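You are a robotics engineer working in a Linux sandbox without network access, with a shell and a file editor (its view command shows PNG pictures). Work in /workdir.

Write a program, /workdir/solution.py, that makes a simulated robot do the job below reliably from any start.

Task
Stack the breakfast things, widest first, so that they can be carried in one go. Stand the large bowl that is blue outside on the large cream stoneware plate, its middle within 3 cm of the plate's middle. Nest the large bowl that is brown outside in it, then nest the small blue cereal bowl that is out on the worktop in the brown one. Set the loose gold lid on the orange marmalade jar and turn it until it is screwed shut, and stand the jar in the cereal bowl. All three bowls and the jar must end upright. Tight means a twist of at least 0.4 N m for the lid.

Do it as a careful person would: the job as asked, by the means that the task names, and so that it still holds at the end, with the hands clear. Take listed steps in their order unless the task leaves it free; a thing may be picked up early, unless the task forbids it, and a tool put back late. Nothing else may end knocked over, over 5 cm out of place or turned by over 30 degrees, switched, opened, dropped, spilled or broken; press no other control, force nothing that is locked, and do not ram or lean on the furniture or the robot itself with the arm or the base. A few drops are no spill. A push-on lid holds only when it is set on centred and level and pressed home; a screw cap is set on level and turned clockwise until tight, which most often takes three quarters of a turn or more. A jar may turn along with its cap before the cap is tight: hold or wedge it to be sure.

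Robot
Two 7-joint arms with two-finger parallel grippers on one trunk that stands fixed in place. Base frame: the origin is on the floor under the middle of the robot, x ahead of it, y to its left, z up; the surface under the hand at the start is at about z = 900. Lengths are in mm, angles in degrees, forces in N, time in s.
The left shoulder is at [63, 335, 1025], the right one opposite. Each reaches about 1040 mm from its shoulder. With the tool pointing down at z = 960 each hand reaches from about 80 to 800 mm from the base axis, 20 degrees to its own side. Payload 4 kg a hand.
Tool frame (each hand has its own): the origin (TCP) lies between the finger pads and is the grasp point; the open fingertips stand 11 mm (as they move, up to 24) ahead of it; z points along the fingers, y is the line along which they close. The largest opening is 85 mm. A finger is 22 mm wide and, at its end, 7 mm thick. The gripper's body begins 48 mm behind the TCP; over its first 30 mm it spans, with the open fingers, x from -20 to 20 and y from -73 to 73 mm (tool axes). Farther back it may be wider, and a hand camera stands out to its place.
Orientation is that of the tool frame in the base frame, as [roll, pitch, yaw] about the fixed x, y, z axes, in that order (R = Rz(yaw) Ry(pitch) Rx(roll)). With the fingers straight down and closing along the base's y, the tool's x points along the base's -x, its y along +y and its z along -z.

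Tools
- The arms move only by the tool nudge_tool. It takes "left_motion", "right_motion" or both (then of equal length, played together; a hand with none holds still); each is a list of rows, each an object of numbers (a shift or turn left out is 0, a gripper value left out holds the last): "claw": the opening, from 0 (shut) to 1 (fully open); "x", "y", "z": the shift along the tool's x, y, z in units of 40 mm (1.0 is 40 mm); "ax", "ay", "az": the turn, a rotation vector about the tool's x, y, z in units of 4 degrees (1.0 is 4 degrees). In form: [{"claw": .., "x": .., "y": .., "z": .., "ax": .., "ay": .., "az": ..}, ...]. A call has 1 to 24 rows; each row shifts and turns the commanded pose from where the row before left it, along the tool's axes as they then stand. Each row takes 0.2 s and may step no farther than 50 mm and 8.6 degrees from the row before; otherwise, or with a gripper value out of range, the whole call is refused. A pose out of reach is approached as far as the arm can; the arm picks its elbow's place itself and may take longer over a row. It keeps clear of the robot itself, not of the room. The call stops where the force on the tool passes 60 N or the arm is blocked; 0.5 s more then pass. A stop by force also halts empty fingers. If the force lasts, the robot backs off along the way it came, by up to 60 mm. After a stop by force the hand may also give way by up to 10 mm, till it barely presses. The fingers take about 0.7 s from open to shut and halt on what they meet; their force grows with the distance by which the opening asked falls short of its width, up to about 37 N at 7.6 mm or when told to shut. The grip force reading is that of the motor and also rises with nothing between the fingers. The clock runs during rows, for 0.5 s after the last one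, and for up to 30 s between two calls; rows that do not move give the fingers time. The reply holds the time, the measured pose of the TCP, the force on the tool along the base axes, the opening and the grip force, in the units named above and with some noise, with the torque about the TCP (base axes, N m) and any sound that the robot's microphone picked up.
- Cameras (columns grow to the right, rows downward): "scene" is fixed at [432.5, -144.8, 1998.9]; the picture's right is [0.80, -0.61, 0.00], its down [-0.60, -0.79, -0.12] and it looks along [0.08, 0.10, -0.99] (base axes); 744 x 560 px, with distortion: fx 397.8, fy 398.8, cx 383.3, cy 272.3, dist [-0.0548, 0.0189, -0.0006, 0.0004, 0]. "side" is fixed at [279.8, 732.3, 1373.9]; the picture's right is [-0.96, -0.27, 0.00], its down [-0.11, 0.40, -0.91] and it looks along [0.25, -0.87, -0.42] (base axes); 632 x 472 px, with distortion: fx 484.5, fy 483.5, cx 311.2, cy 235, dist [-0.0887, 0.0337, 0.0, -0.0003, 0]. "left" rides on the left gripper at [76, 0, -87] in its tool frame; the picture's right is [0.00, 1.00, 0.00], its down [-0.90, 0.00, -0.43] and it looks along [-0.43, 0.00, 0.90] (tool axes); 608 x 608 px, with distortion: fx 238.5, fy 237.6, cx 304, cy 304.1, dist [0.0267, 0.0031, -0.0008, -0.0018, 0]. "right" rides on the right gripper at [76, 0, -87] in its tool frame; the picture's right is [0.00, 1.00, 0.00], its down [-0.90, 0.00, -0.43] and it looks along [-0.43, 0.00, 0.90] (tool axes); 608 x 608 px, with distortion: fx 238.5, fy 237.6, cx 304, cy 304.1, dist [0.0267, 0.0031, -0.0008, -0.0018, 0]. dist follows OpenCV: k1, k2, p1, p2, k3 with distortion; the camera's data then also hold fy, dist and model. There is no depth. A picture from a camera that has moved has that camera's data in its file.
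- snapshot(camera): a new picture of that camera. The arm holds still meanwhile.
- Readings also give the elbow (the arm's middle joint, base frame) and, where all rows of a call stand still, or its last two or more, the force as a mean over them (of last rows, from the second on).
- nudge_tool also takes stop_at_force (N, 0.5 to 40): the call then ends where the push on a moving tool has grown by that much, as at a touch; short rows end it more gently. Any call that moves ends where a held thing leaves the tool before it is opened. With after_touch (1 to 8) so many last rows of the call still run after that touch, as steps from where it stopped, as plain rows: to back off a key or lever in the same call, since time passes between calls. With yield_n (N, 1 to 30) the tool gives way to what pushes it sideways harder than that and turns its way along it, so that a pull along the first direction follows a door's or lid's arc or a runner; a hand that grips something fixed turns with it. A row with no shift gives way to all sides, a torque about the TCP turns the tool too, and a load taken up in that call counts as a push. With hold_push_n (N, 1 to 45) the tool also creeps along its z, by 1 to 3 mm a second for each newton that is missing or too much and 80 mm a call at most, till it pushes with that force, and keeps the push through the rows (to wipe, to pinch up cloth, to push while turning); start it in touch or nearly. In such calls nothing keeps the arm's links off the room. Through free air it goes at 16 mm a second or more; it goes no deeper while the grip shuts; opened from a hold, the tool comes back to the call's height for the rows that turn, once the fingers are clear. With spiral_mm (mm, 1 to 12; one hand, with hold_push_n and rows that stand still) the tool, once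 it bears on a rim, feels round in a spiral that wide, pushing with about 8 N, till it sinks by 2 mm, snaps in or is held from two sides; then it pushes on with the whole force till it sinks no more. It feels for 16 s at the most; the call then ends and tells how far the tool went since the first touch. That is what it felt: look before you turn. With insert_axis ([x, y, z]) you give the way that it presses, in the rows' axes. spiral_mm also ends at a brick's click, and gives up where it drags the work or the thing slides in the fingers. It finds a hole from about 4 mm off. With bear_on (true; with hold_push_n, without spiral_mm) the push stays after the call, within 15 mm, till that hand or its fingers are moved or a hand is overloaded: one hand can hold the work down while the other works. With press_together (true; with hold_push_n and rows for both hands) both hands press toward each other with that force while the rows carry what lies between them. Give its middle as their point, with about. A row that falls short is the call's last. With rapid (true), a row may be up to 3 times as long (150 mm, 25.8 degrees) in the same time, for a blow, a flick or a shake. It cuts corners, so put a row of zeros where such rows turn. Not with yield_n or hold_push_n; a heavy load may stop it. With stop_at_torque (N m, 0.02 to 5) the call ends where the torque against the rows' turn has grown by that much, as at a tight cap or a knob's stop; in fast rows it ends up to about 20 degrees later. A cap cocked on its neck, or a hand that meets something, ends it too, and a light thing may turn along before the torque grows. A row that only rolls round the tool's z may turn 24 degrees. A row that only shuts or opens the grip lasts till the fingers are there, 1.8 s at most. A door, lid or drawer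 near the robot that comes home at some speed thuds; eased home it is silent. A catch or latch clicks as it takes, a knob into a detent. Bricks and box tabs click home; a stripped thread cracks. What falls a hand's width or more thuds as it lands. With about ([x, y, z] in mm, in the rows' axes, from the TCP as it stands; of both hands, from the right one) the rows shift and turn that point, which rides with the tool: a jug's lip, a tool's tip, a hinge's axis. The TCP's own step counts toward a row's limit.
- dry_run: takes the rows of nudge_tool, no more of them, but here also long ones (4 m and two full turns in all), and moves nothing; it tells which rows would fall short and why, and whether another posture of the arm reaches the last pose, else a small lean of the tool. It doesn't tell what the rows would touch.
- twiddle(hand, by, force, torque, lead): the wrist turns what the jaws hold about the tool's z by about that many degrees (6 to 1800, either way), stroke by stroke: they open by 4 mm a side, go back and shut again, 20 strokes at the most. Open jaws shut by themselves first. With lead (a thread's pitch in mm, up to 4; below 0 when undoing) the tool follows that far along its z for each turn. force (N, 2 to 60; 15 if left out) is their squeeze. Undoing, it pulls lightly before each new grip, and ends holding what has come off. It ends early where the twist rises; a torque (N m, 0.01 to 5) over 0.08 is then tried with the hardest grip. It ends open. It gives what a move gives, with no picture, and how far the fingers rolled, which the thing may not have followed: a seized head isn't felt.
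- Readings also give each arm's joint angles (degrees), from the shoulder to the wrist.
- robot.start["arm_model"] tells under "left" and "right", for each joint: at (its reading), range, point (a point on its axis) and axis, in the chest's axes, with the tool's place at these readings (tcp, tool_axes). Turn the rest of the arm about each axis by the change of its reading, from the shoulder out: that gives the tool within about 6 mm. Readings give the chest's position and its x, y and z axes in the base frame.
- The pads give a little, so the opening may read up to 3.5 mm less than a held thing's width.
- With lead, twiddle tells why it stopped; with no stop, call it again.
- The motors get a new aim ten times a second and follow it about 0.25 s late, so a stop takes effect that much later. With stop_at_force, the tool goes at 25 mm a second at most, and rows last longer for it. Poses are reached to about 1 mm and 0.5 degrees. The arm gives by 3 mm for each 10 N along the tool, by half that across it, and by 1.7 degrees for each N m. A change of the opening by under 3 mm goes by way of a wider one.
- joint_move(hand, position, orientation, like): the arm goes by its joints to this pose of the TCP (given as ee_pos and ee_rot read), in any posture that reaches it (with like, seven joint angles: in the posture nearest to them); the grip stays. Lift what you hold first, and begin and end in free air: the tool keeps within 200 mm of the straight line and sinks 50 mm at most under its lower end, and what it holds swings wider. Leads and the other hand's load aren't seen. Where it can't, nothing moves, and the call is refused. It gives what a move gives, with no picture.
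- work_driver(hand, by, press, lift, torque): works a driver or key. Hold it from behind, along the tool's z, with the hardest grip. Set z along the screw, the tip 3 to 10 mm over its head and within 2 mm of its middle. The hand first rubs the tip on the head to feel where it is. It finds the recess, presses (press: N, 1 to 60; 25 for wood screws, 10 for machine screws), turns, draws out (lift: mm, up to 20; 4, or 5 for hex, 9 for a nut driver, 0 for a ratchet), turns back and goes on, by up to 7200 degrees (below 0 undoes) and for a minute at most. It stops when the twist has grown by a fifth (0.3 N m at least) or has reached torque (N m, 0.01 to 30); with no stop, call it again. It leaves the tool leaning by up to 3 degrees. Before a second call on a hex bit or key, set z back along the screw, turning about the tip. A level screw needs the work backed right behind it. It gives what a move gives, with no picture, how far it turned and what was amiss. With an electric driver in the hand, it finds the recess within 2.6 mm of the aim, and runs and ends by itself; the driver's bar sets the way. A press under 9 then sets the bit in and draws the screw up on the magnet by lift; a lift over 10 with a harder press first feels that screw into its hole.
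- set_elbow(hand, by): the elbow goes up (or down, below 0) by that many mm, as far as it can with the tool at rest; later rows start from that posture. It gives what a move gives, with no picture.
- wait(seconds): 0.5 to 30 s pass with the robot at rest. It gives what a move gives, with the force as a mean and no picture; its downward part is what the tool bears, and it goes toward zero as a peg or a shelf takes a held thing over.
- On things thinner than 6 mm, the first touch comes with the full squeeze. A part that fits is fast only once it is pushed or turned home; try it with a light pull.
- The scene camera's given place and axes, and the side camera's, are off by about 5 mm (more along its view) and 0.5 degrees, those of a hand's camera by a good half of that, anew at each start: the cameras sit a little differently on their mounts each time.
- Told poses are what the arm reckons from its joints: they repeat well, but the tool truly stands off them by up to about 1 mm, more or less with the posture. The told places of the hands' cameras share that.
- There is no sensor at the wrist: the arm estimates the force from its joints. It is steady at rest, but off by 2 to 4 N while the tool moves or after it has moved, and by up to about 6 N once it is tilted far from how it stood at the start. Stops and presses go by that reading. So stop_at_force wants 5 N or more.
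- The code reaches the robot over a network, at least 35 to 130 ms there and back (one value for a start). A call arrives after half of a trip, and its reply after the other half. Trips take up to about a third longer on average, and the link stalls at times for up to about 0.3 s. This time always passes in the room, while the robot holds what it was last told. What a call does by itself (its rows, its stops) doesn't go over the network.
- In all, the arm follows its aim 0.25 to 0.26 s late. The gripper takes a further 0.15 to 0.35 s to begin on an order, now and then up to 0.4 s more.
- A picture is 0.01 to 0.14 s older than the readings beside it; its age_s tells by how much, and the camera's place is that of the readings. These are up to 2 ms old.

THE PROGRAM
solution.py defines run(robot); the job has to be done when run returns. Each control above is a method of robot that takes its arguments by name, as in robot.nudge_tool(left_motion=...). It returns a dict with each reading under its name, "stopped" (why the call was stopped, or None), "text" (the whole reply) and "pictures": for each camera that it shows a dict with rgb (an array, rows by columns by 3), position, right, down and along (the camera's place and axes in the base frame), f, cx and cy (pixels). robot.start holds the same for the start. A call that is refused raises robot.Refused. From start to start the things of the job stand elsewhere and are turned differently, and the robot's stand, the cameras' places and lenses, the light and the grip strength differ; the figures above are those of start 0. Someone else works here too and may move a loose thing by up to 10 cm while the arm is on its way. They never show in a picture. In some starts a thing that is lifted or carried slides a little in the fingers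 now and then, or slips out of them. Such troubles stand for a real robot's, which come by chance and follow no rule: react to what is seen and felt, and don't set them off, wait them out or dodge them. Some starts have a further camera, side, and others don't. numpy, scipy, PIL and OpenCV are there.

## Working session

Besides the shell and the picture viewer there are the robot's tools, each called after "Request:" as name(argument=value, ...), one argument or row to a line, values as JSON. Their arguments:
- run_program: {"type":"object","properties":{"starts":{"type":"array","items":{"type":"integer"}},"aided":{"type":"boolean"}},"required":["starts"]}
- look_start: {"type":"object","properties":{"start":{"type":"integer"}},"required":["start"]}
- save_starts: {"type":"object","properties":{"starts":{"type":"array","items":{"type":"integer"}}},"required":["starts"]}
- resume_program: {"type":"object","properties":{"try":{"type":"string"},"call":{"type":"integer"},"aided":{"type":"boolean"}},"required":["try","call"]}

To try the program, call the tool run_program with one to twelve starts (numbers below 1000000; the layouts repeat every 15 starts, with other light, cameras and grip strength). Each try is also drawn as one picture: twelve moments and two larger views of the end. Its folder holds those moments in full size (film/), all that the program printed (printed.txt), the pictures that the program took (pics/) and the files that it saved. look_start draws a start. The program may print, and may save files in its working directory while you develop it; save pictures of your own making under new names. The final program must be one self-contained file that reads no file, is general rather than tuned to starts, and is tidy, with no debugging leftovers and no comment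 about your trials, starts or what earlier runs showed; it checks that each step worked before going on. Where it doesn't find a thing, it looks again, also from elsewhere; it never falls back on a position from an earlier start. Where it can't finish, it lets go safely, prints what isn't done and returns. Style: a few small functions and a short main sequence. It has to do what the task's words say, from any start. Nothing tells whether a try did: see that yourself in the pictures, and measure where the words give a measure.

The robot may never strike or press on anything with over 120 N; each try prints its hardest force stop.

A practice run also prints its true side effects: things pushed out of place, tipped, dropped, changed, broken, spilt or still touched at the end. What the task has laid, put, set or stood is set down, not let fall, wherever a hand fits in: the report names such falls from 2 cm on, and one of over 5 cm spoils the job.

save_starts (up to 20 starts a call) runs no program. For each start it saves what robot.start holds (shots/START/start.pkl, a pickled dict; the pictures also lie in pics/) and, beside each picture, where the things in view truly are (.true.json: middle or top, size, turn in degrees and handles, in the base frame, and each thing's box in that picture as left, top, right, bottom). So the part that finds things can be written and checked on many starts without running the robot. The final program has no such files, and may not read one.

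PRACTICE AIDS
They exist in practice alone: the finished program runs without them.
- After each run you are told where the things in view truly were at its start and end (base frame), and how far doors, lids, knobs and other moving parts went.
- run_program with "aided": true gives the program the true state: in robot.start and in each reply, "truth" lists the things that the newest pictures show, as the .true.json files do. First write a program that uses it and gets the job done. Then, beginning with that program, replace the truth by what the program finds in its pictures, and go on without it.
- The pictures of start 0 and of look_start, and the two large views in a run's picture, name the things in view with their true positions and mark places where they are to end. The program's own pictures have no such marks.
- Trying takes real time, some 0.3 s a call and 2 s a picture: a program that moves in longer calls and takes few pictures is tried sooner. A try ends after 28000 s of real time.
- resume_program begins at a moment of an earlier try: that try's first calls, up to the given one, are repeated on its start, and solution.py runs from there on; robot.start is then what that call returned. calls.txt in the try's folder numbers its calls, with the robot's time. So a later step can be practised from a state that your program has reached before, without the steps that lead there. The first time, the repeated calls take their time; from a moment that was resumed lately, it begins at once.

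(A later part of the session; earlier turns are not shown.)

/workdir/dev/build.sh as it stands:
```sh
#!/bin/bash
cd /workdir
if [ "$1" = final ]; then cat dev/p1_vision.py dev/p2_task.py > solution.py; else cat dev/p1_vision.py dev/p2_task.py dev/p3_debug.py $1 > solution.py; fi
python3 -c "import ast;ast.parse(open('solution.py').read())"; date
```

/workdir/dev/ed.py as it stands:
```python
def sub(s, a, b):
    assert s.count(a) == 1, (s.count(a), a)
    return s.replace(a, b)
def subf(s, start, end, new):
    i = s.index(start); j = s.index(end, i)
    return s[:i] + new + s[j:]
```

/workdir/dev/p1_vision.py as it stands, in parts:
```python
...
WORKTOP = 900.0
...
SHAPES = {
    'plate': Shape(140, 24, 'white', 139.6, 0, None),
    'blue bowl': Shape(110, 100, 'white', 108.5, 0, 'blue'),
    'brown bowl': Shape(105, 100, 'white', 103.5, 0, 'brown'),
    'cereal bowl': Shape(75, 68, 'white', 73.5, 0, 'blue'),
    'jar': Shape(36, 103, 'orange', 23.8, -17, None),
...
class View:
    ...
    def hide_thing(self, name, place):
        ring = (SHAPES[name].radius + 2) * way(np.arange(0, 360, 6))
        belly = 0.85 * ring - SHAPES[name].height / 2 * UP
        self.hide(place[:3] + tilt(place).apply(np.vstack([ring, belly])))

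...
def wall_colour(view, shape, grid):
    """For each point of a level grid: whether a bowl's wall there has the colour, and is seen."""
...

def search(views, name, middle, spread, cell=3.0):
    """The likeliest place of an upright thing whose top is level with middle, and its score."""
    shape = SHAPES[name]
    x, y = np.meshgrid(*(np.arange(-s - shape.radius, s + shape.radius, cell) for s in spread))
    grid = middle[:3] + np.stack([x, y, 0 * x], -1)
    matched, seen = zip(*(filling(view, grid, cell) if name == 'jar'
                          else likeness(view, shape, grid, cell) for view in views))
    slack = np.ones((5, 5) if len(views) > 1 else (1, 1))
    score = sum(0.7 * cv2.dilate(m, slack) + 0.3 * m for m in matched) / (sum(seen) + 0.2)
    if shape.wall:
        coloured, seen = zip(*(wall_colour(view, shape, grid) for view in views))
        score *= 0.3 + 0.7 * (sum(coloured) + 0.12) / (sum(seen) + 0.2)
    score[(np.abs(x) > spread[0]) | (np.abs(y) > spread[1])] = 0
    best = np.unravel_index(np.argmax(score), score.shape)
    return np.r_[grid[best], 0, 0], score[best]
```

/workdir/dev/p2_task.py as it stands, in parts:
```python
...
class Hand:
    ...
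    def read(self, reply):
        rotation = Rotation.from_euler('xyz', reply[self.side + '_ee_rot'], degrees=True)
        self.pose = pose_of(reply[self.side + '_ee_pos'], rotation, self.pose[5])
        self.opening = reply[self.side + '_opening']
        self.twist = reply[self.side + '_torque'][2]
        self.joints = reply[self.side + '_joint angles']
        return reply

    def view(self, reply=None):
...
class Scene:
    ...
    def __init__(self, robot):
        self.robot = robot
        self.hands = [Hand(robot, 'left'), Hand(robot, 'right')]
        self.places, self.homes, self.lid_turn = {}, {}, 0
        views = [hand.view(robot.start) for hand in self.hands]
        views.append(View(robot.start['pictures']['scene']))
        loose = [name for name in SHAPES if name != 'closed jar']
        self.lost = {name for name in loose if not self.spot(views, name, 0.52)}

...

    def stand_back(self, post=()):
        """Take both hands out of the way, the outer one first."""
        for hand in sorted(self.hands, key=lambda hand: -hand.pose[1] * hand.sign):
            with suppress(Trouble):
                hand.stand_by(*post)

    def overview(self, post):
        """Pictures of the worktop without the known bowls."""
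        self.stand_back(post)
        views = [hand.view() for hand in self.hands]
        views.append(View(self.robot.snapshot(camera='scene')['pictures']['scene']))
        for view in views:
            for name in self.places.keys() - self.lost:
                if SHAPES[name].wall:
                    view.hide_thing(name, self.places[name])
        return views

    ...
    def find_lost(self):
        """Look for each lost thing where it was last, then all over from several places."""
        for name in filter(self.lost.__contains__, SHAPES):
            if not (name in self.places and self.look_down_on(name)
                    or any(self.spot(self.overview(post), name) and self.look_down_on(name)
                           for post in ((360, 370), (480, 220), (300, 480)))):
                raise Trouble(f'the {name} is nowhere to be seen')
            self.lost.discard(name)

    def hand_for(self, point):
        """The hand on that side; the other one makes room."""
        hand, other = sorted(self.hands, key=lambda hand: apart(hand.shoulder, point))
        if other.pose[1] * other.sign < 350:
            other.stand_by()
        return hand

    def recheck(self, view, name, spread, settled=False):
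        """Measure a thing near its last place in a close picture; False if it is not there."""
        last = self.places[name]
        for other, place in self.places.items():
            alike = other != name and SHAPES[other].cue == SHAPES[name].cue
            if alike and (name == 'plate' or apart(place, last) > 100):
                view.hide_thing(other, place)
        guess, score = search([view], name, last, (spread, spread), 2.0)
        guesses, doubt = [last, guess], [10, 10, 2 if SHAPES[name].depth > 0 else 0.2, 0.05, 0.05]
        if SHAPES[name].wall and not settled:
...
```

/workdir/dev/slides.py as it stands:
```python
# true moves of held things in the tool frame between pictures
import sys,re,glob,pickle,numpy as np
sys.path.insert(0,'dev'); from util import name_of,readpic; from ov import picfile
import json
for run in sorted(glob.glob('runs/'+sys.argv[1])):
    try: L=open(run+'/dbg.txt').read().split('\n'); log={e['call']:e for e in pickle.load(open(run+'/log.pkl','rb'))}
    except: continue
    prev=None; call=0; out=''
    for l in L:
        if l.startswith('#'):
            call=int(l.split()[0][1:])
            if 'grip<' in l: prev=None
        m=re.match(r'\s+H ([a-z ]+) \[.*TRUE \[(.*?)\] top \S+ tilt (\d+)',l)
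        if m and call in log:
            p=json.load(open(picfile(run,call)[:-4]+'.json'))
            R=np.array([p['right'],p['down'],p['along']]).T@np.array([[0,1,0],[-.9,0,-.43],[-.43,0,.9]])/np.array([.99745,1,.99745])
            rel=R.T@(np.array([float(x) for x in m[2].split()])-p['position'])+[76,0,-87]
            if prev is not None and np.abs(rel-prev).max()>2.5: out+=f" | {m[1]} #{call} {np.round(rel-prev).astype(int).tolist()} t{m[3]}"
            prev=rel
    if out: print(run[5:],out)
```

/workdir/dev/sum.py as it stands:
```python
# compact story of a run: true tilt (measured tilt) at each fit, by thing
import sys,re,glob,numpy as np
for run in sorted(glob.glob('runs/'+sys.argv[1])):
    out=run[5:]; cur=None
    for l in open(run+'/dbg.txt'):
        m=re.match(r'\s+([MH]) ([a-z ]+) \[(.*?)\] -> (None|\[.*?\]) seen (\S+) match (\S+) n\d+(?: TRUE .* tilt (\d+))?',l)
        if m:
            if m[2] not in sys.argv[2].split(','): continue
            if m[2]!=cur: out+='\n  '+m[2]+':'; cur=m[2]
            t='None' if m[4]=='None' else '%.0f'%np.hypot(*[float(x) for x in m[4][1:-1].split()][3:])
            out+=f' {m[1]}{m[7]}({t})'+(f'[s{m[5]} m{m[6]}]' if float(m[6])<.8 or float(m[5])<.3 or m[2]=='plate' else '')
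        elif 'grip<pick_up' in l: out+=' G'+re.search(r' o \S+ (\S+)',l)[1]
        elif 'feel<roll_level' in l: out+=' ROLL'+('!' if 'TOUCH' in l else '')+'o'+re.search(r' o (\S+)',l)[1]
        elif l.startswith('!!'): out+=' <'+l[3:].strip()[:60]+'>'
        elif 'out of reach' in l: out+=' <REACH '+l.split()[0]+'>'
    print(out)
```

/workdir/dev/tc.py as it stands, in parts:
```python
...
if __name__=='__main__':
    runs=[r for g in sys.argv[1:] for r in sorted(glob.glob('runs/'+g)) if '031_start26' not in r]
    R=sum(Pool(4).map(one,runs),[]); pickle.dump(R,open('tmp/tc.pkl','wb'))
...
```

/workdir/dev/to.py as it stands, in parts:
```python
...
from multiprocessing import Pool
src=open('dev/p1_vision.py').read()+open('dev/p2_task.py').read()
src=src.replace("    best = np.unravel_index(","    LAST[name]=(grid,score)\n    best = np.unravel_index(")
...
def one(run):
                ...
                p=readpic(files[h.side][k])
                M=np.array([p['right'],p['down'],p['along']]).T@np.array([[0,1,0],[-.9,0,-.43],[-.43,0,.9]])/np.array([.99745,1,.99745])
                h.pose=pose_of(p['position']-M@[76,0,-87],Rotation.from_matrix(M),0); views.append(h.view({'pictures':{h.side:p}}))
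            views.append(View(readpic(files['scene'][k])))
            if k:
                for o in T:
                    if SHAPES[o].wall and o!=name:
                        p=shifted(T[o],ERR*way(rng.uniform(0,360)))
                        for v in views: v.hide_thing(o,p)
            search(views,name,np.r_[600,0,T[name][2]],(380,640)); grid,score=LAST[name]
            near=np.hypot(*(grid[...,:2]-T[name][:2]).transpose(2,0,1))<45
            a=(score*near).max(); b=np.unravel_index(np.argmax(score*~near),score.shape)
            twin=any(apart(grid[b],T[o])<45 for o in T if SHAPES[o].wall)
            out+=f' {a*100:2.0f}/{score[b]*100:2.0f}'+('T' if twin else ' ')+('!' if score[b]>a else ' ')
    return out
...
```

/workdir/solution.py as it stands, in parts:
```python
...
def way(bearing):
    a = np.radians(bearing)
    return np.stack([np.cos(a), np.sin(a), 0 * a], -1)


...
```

```bash
cd /workdir && cat > tmp/e2.py <<'EOF'
import sys; sys.path.insert(0,'dev')
from ed import *
s=open('dev/p1_vision.py').read()
s=sub(s,'''def search(views, name, middle, spread, cell=3.0):
    """The likeliest place of an upright thing whose top is level with middle, and its score."""
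''','''def search(views, name, middle, spread, cell=3.0, taken=(), trust=0.6):
    """The likeliest place of an upright thing whose top is level with middle, and its score.

    taken: places to leave out; trust: how far a wall that does not show counts as the right colour.
    """
''')
s=sub(s,'''        coloured, seen = zip(*(wall_colour(view, shape, grid) for view in views))
        score *= 0.3 + 0.7 * (sum(coloured) + 0.12) / (sum(seen) + 0.2)
''','''        coloured, seen = np.sum([wall_colour(view, shape, grid) for view in views], 0)
        score *= 0.3 + 0.7 * np.where(seen, coloured / np.maximum(seen, 1), trust)
    for place in taken:
        score[np.linalg.norm(grid[..., :2] - place[:2], axis=-1) < 90] = 0
''')
open('dev/p1_vision.py','w').write(s)
s=open('dev/p2_task.py').read()
s=subf(s,"        loose = [name for name in SHAPES","    def stand_back",'''        for name in filter(self.lost.__contains__, SHAPES):
            if self.spot(views, name, 0.52):
                self.lost.discard(name)

    def known_bowls(self):
        return [name for name in self.places if SHAPES[name].wall and name not in self.lost]

    def spot(self, views, name, least=0.38):
        """Search the whole worktop for a thing.

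        A blue bowl has to show its colour, and no bowl stands where another one does.
        The small lid is the easiest to mistake.
        """
        shape = SHAPES[name]
        place, score = search(views, name, np.r_[600, 0, WORKTOP + shape.height], (380, 640),
                              taken=[self.places[bowl] for bowl in self.known_bowls() if shape.wall],
                              trust=0 if shape.wall == 'blue' else 0.6)
        found = score > least + (0.16 if shape.cue == 'gold' else 0)
        if found:
            self.places[name] = place
        return found

''')
s=sub(s,'''        self.places, self.homes, self.lid_turn = {}, {}, 0
''','''        self.places, self.homes, self.lid_turn = {}, {}, 0
        self.lost = SHAPES.keys() - {'closed jar'}
''')
s=sub(s,'''            for name in self.places.keys() - self.lost:
                if SHAPES[name].wall:
                    view.hide_thing(name, self.places[name])
''','''            for name in self.known_bowls():
                view.hide_thing(name, self.places[name])
''')
open('dev/p2_task.py','w').write(s)
s=open('dev/to.py').read()
s=sub(s,"            if k:\n","            taken=[]\n            if k:\n")
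s=sub(s,"for v in views: v.hide_thing(o,p)","taken+=[p]*bool(SHAPES[name].wall)\n                        for v in views: v.hide_thing(o,p)")
s=sub(s,"(380,640));","(380,640),taken=taken,trust=0 if SHAPES[name].wall=='blue' else .6);")
open('dev/to.py','w').write(s)
EOF
python3 tmp/e2.py && python3 dev/to.py '032*' 'blue bowl,brown bowl,cereal bowl' 25 && echo && python3 dev/to.py '032*' 'plate,jar,lid' 15 && python3 dev/ts.py 0 80 | grep -A2 bowl
```

```text
17  |  85/25T  76/16   74/15   77/14   |  84/26T  71/29   82/26   81/25   |  24/23   86/21   90/23   88/26  
26  |  49/29T  49/11   50/15   54/17   |  58/26   46/22   23/35 ! 48/28   |  61/17   61/18   55/15   55/36  
29  |  67/29T  67/15   60/13   70/18   |  43/31   48/19   37/32   49/26   |  84/34   83/16   77/16   82/29  
36  |  68/30T  58/14   47/14   57/13   |  51/27   45/21   42/27   46/23   |  83/30   66/18   48/20   62/22  
4   |  81/38T  72/13   75/11   82/23   |  81/22   55/25   58/22   57/24   |  68/26T  85/17   86/17   75/31  
52  |  84/29T  71/14   68/12   73/15   |  50/29   72/26   66/25   61/27   |  84/28   86/18   87/13   77/16  
57  |  72/33T  71/16   74/12   68/17   |  54/25   50/26   35/24   58/23   |  73/33   72/17   74/19   78/24  
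6   |  77/24T  79/20   70/11   78/19   |  57/23   82/26   64/25   55/26   |  83/36   84/25   68/25   81/20  
64  |  56/30T  39/12   46/11   48/14   |  60/29   51/25   46/27   42/26   |  60/29   62/24   61/26   62/29  
67  |  80/27T  68/14   68/14   72/13   |  57/20   81/20   73/29   74/25   |  83/29   85/23   87/26   77/19  
69  |  60/22T  65/14   59/23   56/17   |  80/30   65/39   80/29   79/33   |  65/19T  65/16   58/19   61/24  
70  |  74/28T  71/17   60/16   68/20   |  38/25   69/23   61/24   70/22   |  88/26   88/21   88/21   84/26  

17  |  90/39   86/29   89/34   84/30   |  85/20   57/33   71/29   55/19   |  81/48   88/54   89/56   84/52  
26  |  59/35   59/36   59/45   58/31   |  67/24   41/21   63/28   32/21   |  73/36   72/44   75/39   67/40  
29  |  76/38   80/36   80/40   76/39   |  65/15   42/37   67/36   29/35 ! |  86/51   84/43   91/47   70/51  
36  |  67/32   57/39   63/40   53/34   |  60/13   45/31   65/29   38/35   |  60/38   64/54   71/49   57/52  
4   |  81/37   85/36   82/34   84/31   |  77/26   58/42   75/30   47/26   |  84/64   83/62   89/59   71/59  
52  |  89/32   86/36   89/36   83/34   |  75/11   58/34   79/28   51/34   |  86/30   80/33   84/48T  78/30T 
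57  |  83/27T  84/31   86/38   80/29   |  64/14   69/31   72/29   60/35   |  87/42   84/53   87/58   82/50  
6   |  88/33   84/33   87/31   81/29   |  72/37   49/39   69/29   46/30   |  87/47   89/56   89/50   86/52  
64  |  59/31   64/42   66/42   66/36   |  52/15   42/27   51/32   37/19   |  60/50   68/53   71/53   61/49  
67  |  85/30   83/30   87/27   81/29   |  71/10   62/43   76/28   56/30   |  87/43   85/45   88/57T  83/39  
69  |  82/37   84/32   77/39   80/43   |  29/31 ! 65/31   67/30   66/41   |  73/41   85/63   83/55   83/61  
70  |  83/33T  87/35   89/30   84/31   |  76/21   75/38   81/35   68/45   |  91/46   88/56   73/46   88/55  
blue bowl 80 true [0.48 0.68 0.78] false [0.27 0.33 0.39] maxerr 12
    (26, 0.48, 0.29, 1, [812, 126], [415, 149])
    (64, 0.56, 0.3, 12, [827, 186], [470, 220])
--
brown bowl 80 true [0.38 0.59 0.77] false [0.25 0.3  0.36] maxerr 28
    (29, 0.42, 0.3, 17, [730, 476], [394, -396])
    (70, 0.38, 0.25, 6, [703, -535], [367, -397])
--
cereal bowl 80 true [0.24 0.69 0.83] false [0.29 0.36 0.45] maxerr 21
    (17, 0.24, 0.22, 3, [688, -532], [808, 250])
    (64, 0.59, 0.28, 21, [871, 194], [850, 154])
```

```bash
cd /workdir && python3 dev/sum.py '031_start47' 'cereal bowl'; python3 dev/slides.py '031*' | cut -c1-220; grep -n -B8 -A3 '^!! Trouble' runs/031_start55/dbg.txt | sed -E 's/ j \[[^]]*\]//; s/ +/ /g' | cut -c1-170; for r in runs/031_start{47,48,52,54,57}; do grep -h -B1 -A1 'feel<let_go' $r/dbg.txt | sed -E 's/ j \[[^]]*\]//; s/ +/ /g' | cut -c1-130; done; python3 dev/sum.py '031*' 'closed jar' | tr -d '\n' | sed 's/031_start/\n/g'
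```

```text
031_start47 G17.1 G17.3 ROLLo5.7 ROLLo5.2
  cereal bowl: M0(1) G20.8 H4(4) H4(4) H52(None)[s0.62 m0.47] <Trouble: the cereal bowl does not sit well in the fingers> M0(3) M0(0) G20.6 H3(3) H3(3) H3(4) H3(3) H1(0) M1(1) G20.3 G20.9 G20.8 <All done.>
031_start26  | blue bowl #22 [-1, 10, 20] t0 | blue bowl #24 [0, 25, 45] t0 | blue bowl #26 [1, 26, 45] t0 | blue bowl #29 [135, -572, 309] t0
031_start47  | blue bowl #14 [0, -3, 3] t8 | cereal bowl #97 [3, -63, 49] t52
031_start49  | blue bowl #18 [3, -4, 18] t11 | brown bowl #48 [5, 0, 2] t8 | brown bowl #50 [5, 0, 3] t4 | cereal bowl #92 [0, 0, 4] t2
031_start52  | blue bowl #27 [1, -3, 5] t3
031_start54  | brown bowl #46 [1, 4, 5] t5
031_start55  | cereal bowl #82 [0, 1, 3] t2
143-#97 158.7 l move<carry [575.9 42.4 993.1] F [-0.8 0.2 -4.3] Tz -0.02 o 70.5 32.5 
144-#98 snap left
145- H jar [ 578.5 41.2 1023. 0.2 0. ] -> [ 580. 42.3 1020.9 0.2 0. ] seen 0.97 match 0.82 n1 TRUE [580 42 972] top 1023.5 tilt 0 yaw -90.0
146-#99 159.9 l move<carry [ 574.6 41.5 1011.8] F [-3.6 1.6 -4.7] Tz -0.13 o 70.5 32.4 
147-#100 snap left
148- H jar [ 578.8 41.3 1039.6 0.3 0.2] -> [ 579. 41.2 1039.7 0.3 0.2] seen 0.96 match 0.82 n1 TRUE [579 41 990] top 1041.5 tilt 0 yaw -90.0
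149-#101 163.0 l move<carry [ 468.3 170.6 1011.9] F [ 1. 0.2 -0.5] Tz -0.07 o 0.0 23.6 stopped in row 12 (left hand): the held thing left the tool; the commanded pose is 
150-#102 164.0 l check_hold<carry [ 468.6 170.2 1011.8] F [ 1. 1. -0.2] Tz -0.12 o 0.0 23.1 
151:!! Trouble: the jar is not in the fingers
152-#103 165.7 l grip<let_go [ 468.6 170.2 1011.8] F [1. 1. 0.] Tz -0.12 o 84.8 0.0 
153-#104 168.5 l move<let_go [ 425. 185.8 1109.5] F [ 1.7 -1.4 0.2] Tz 0.09 o 84.8 0.1 
154-#105 172.7 l move<travel [ 398. 121.6 1112.8] F [ 1.2 -1.3 1.2] Tz 0.14 o 84.8 0.1 
#177 253.8 l grip<let_go [ 517.5 287.9 1016.6] F [ 0.1 -1.5 1. ] Tz -0.04 o 64.9 0.0 
#178 254.8 l feel<let_go [ 517.8 287.8 1013.3] F [ 0. -2. 1.8] Tz -0.02 o 64.9 0.1 
#179 256.0 l grip<let_go [ 517.7 287.9 1013.2] F [-0.4 -2. 1.9] Tz -0.05 o 84.8 0.1 
#135 214.6 l grip<let_go [ 388.2 196.3 1018. ] F [ 0.8 -0.3 0.9] Tz 0.11 o 64.8 0.0 
#136 215.6 l feel<let_go [ 388. 196.3 1015.4] F [ 0.8 -0.3 0.2] Tz 0.06 o 64.8 0.1 
#137 217.0 l grip<let_go [ 388. 196.3 1015.4] F [ 0.5 -0.4 0.1] Tz 0.06 o 85.2 0.0 
#142 210.8 l grip<let_go [ 468. 236.1 1019.5] F [1. 0. 1.3] Tz 0.01 o 64.8 0.0 
#143 211.8 l feel<let_go [ 467.9 235.9 1016.4] F [ 1.5 -0.3 2. ] Tz 0.03 o 64.8 0.0 
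#144 213.2 l grip<let_go [ 467.9 235.9 1016.4] F [ 1.4 -0.3 1.9] Tz 0.04 o 85.3 0.1 
#139 207.4 l grip<let_go [ 447.1 241. 1018.8] F [-0.9 -0.9 1.5] Tz -0.23 o 64.4 0.0 
#140 208.4 l feel<let_go [ 447.5 240.9 1016.1] F [-0.5 -1.3 1.5] Tz -0.25 o 64.4 0.1 
#141 209.7 l grip<let_go [ 447.4 240.9 1016. ] F [-0.5 -1.3 1.3] Tz -0.27 o 85.1 0.1 
#133 206.4 l grip<let_go [ 418.1 234.1 1018.2] F [-0.2 0.1 0.2] Tz 0.03 o 64.4 0.1 
#134 207.3 l feel<let_go [ 418. 233.8 1014.3] F [-0.2 -0.1 0.3] Tz 0.0 o 64.4 0.0 
#135 208.7 l grip<let_go [ 418. 233.8 1014.3] F [-0.3 0. 0.3] Tz 0.02 o 85.1 0.1 

26 G21.1 <Trouble: the brown bowl is not where it was> <Trouble: the brown bowl is nowhere to be seen> <Trouble: the brown bowl is nowhere to be seen> <Trouble: the brown bowl is nowhere to be seen> <Trouble: the brown bowl is nowhere to be seen> <Trouble: the brown bowl is nowhere to be seen> <Trouble: the brown bowl is nowhere to be seen> <Not done: nest the brown bowl in the blue one; nest the cere>
47 G17.1 G17.3 ROLLo5.7 ROLLo5.2 G20.8 <Trouble: the cereal bowl does not sit well in the fingers> G20.6 G20.3 G20.9  closed jar: M0(0) M0(0) M0(0) M0(0) G20.8 H0(0)[s0.61 m0.75] H0(0)[s0.62 m0.72] H0(0)[s0.61 m0.74] H0(0)[s0.61 m0.73] H0(0)[s0.61 m0.74] H0(0)[s0.57 m0.70] H0(0)[s0.61 m0.74] M1(0) M1(2) <All done.>
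48 G24.7 G22.5 ROLLo6.0 G28.0 G27.7 G27.6  closed jar: M0(0) M0(0) M0(0) M0(0) G28.0 H0(0) H0(0) H0(0) H0(0) H0(0) H0(0) M1(0) M1(1) <All done.>
49 G20.6 G22.0 ROLLo6.0 G24.4 G25.3 G25.4  closed jar: M0(0) M0(0) M0(0) M0(0) G24.2 H0(0) H0(0) H0(0) H0(0) H0(0) H0(0) M2(0) M2(2) <All done.>
50 G20.3 G19.9 ROLLo5.9 G24.8 G25.0 G24.5  closed jar: M0(0) M0(0) M0(0) M0(0) G24.2 H0(0) H0(0) H0(0) H0(0) H0(0) H0(0) M1(0) M1(1) <All done.>
51 G36.1 G37.1 ROLLo5.9 G41.0 G40.7 G40.5  closed jar: M0(0) M0(0) M0(0) M0(0) G40.5 H0(0) H0(0) H0(0) H0(0) H0(0) H0(0) H0(0) M1(1) M1(2) <All done.>
52 G26.1 G26.4 ROLLo4.1 G29.9 G30.0 G29.6  closed jar: M0(0) M0(0) M0(0) M0(0) G29.5 H0(0) H0(0) H0(0) H0(0) H0(0) H0(0) H0(0) M3(0) M3(4) <All done.>
53 G16.2 G17.3 ROLLo5.5 G20.8 G20.5 G21.3  closed jar: M0(0) M0(0) M0(0) M0(0) G20.7 H0(0) H0(0) H0(0) H0(0) H0(0) H0(0) M1(0) M1(2) <All done.>
54 G21.2 G20.7 ROLLo6.4 G25.5 G26.1 G25.6  closed jar: M0(0) M0(0) M0(0) M0(0) G26.2 H0(0) H0(0) H0(0) H0(0) H0(0) H0(0) H0(0) M1(0) M1(1) <All done.>
55 G28.7 G27.6 ROLLo6.0 G32.8 G32.9 <Trouble: the jar is not in the fingers> G32.9 G32.6  closed jar: M0(0) M0(0) M0(0) M0(0) G33.3 H0(0) H0(0) H0(0) H0(0) H0(0) H0(0) M1(0) M1(2) <All done.>
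56 G24.2 G23.0 ROLL!o6.5 ROLLo7.2 G26.9 G27.8 G27.7  closed jar: M0(0) M0(0) M0(0) M0(0) G27.7 H0(0) H0(0) H0(0) H0(0) H0(0) H0(0) M0(0) M0(2) <All done.>
57 G33.0 G32.5 ROLL!o6.0 G37.4 G38.3 G37.8  closed jar: M0(0) M0(0) M0(0) M0(0) G37.8 H0(0) H0(0) H0(0) H0(0) H0(0) H0(0) H0(0) M1(0) M1(2) <All done.>
```

```bash
cd /workdir && dev/build.sh final && awk 'length>100{print FILENAME":"FNR": "length": "$0}' dev/p1_vision.py dev/p2_task.py; python3 -m pyflakes solution.py 2>&1 | head; grep -n "#" solution.py | grep -v -- "-----"; grep -n "open(\|print(" solution.py
```

```text
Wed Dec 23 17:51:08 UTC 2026
dev/p2_task.py:147: 101:                               taken=[self.places[bowl] for bowl in self.known_bowls() if shape.wall],
dev/p2_task.py:460: 102:     """Pinch a nested bowl's rim: lift its low side if that stands clear, else lower its high side."""
dev/p2_task.py:501: 101:     spots = [middle[:3] + out * way(bearing) for out in (0, 25, 50) for bearing in range(0, 360, 20)]
python3.13: No module named pyflakes
20:# edge: radius of the outline that shows in the cue; depth: how far that outline reaches down
21:# (below 0: it is a bore); wall: the colour outside.
33:# lean: of the wrist; out, above: the TCP from the middle of the thing's top; opening: before the
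34:# grip; width: the openings that mean a hold; hover: how far back the hand stops to look.
45:# mark: what shows of the base past the held thing; rise: of the thing's top over that of its base;
46:# play: how far off the middle it may end. A nested bowl is let go tipped (tip) and shifted (back)
47:# away from the fingers, which have no room between the walls.
57:HEADSPACE = 35  # from the jar's mouth down to the marmalade
58:CLOSE, WIDE = (12, 8, 4, 3), (24, 16, 10, 8, 6, 4, 3)  # pixels searched for edges, round by round
340:    WRIST = 309.5  # from the TCP back to the wrist
341:    NEAR, FAR = 285, 720  # how near to the shoulder the wrist may come, and how far it reaches
342:    OVERHEAD = WORKTOP + 210  # an empty hand clears everything at this height
711:    spare = 4.5 if name == 'lid' else 12  # a lid that is pushed far up the pads can jam on them
978:            print('Trouble:', trouble)
996:    print('Not done: ' + '; '.join(words for _, _, words in todo) if todo else 'All done.')
```

```bash
cd /workdir && cat > tmp/e3.py <<'EOF'
import sys; sys.path.insert(0,'dev')
from ed import *
s=open('dev/p2_task.py').read()
s=sub(s,'''        place, score = search(views, name, np.r_[600, 0, WORKTOP + shape.height], (380, 640),
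                              taken=[self.places[bowl] for bowl in self.known_bowls() if shape.wall],
                              trust=0 if shape.wall == 'blue' else 0.6)
''','''        taken = [self.places[bowl] for bowl in self.known_bowls() if shape.wall]
        place, score = search(views, name, np.r_[600, 0, WORKTOP + shape.height], (380, 640),
                              taken=taken, trust=0 if shape.wall == 'blue' else 0.6)
''')
s=sub(s,"Pinch a nested bowl's rim: lift its low side if that stands clear, else lower its high side.","Pinch a nested bowl's rim: lift its low side if that stands clear, else lower the other.")
s=sub(s,'''    spots = [middle[:3] + out * way(bearing) for out in (0, 25, 50) for bearing in range(0, 360, 20)]
''','''    spots = middle[:3] + np.vstack([out * way(np.arange(0, 360, 20)) for out in (0, 25, 50)])
''')
open('dev/p2_task.py','w').write(s)
EOF
python3 tmp/e3.py && dev/build.sh final && python3 dev/fake.py 3 2>&1 | tail -3 | cut -c1-200; dev/build.sh final; md5sum solution.py; cp solution.py dev/final_033.py
```

```text
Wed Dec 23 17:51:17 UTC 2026
Trouble: the lid sits askew on the jar
Not done: set the lid on the jar; screw the lid tight; stand the jar in the cereal bowl
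3 time 402 calls 247 pics 80
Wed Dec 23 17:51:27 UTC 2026
1589780b89ba7b66b0512411b4eaab8d  solution.py
```

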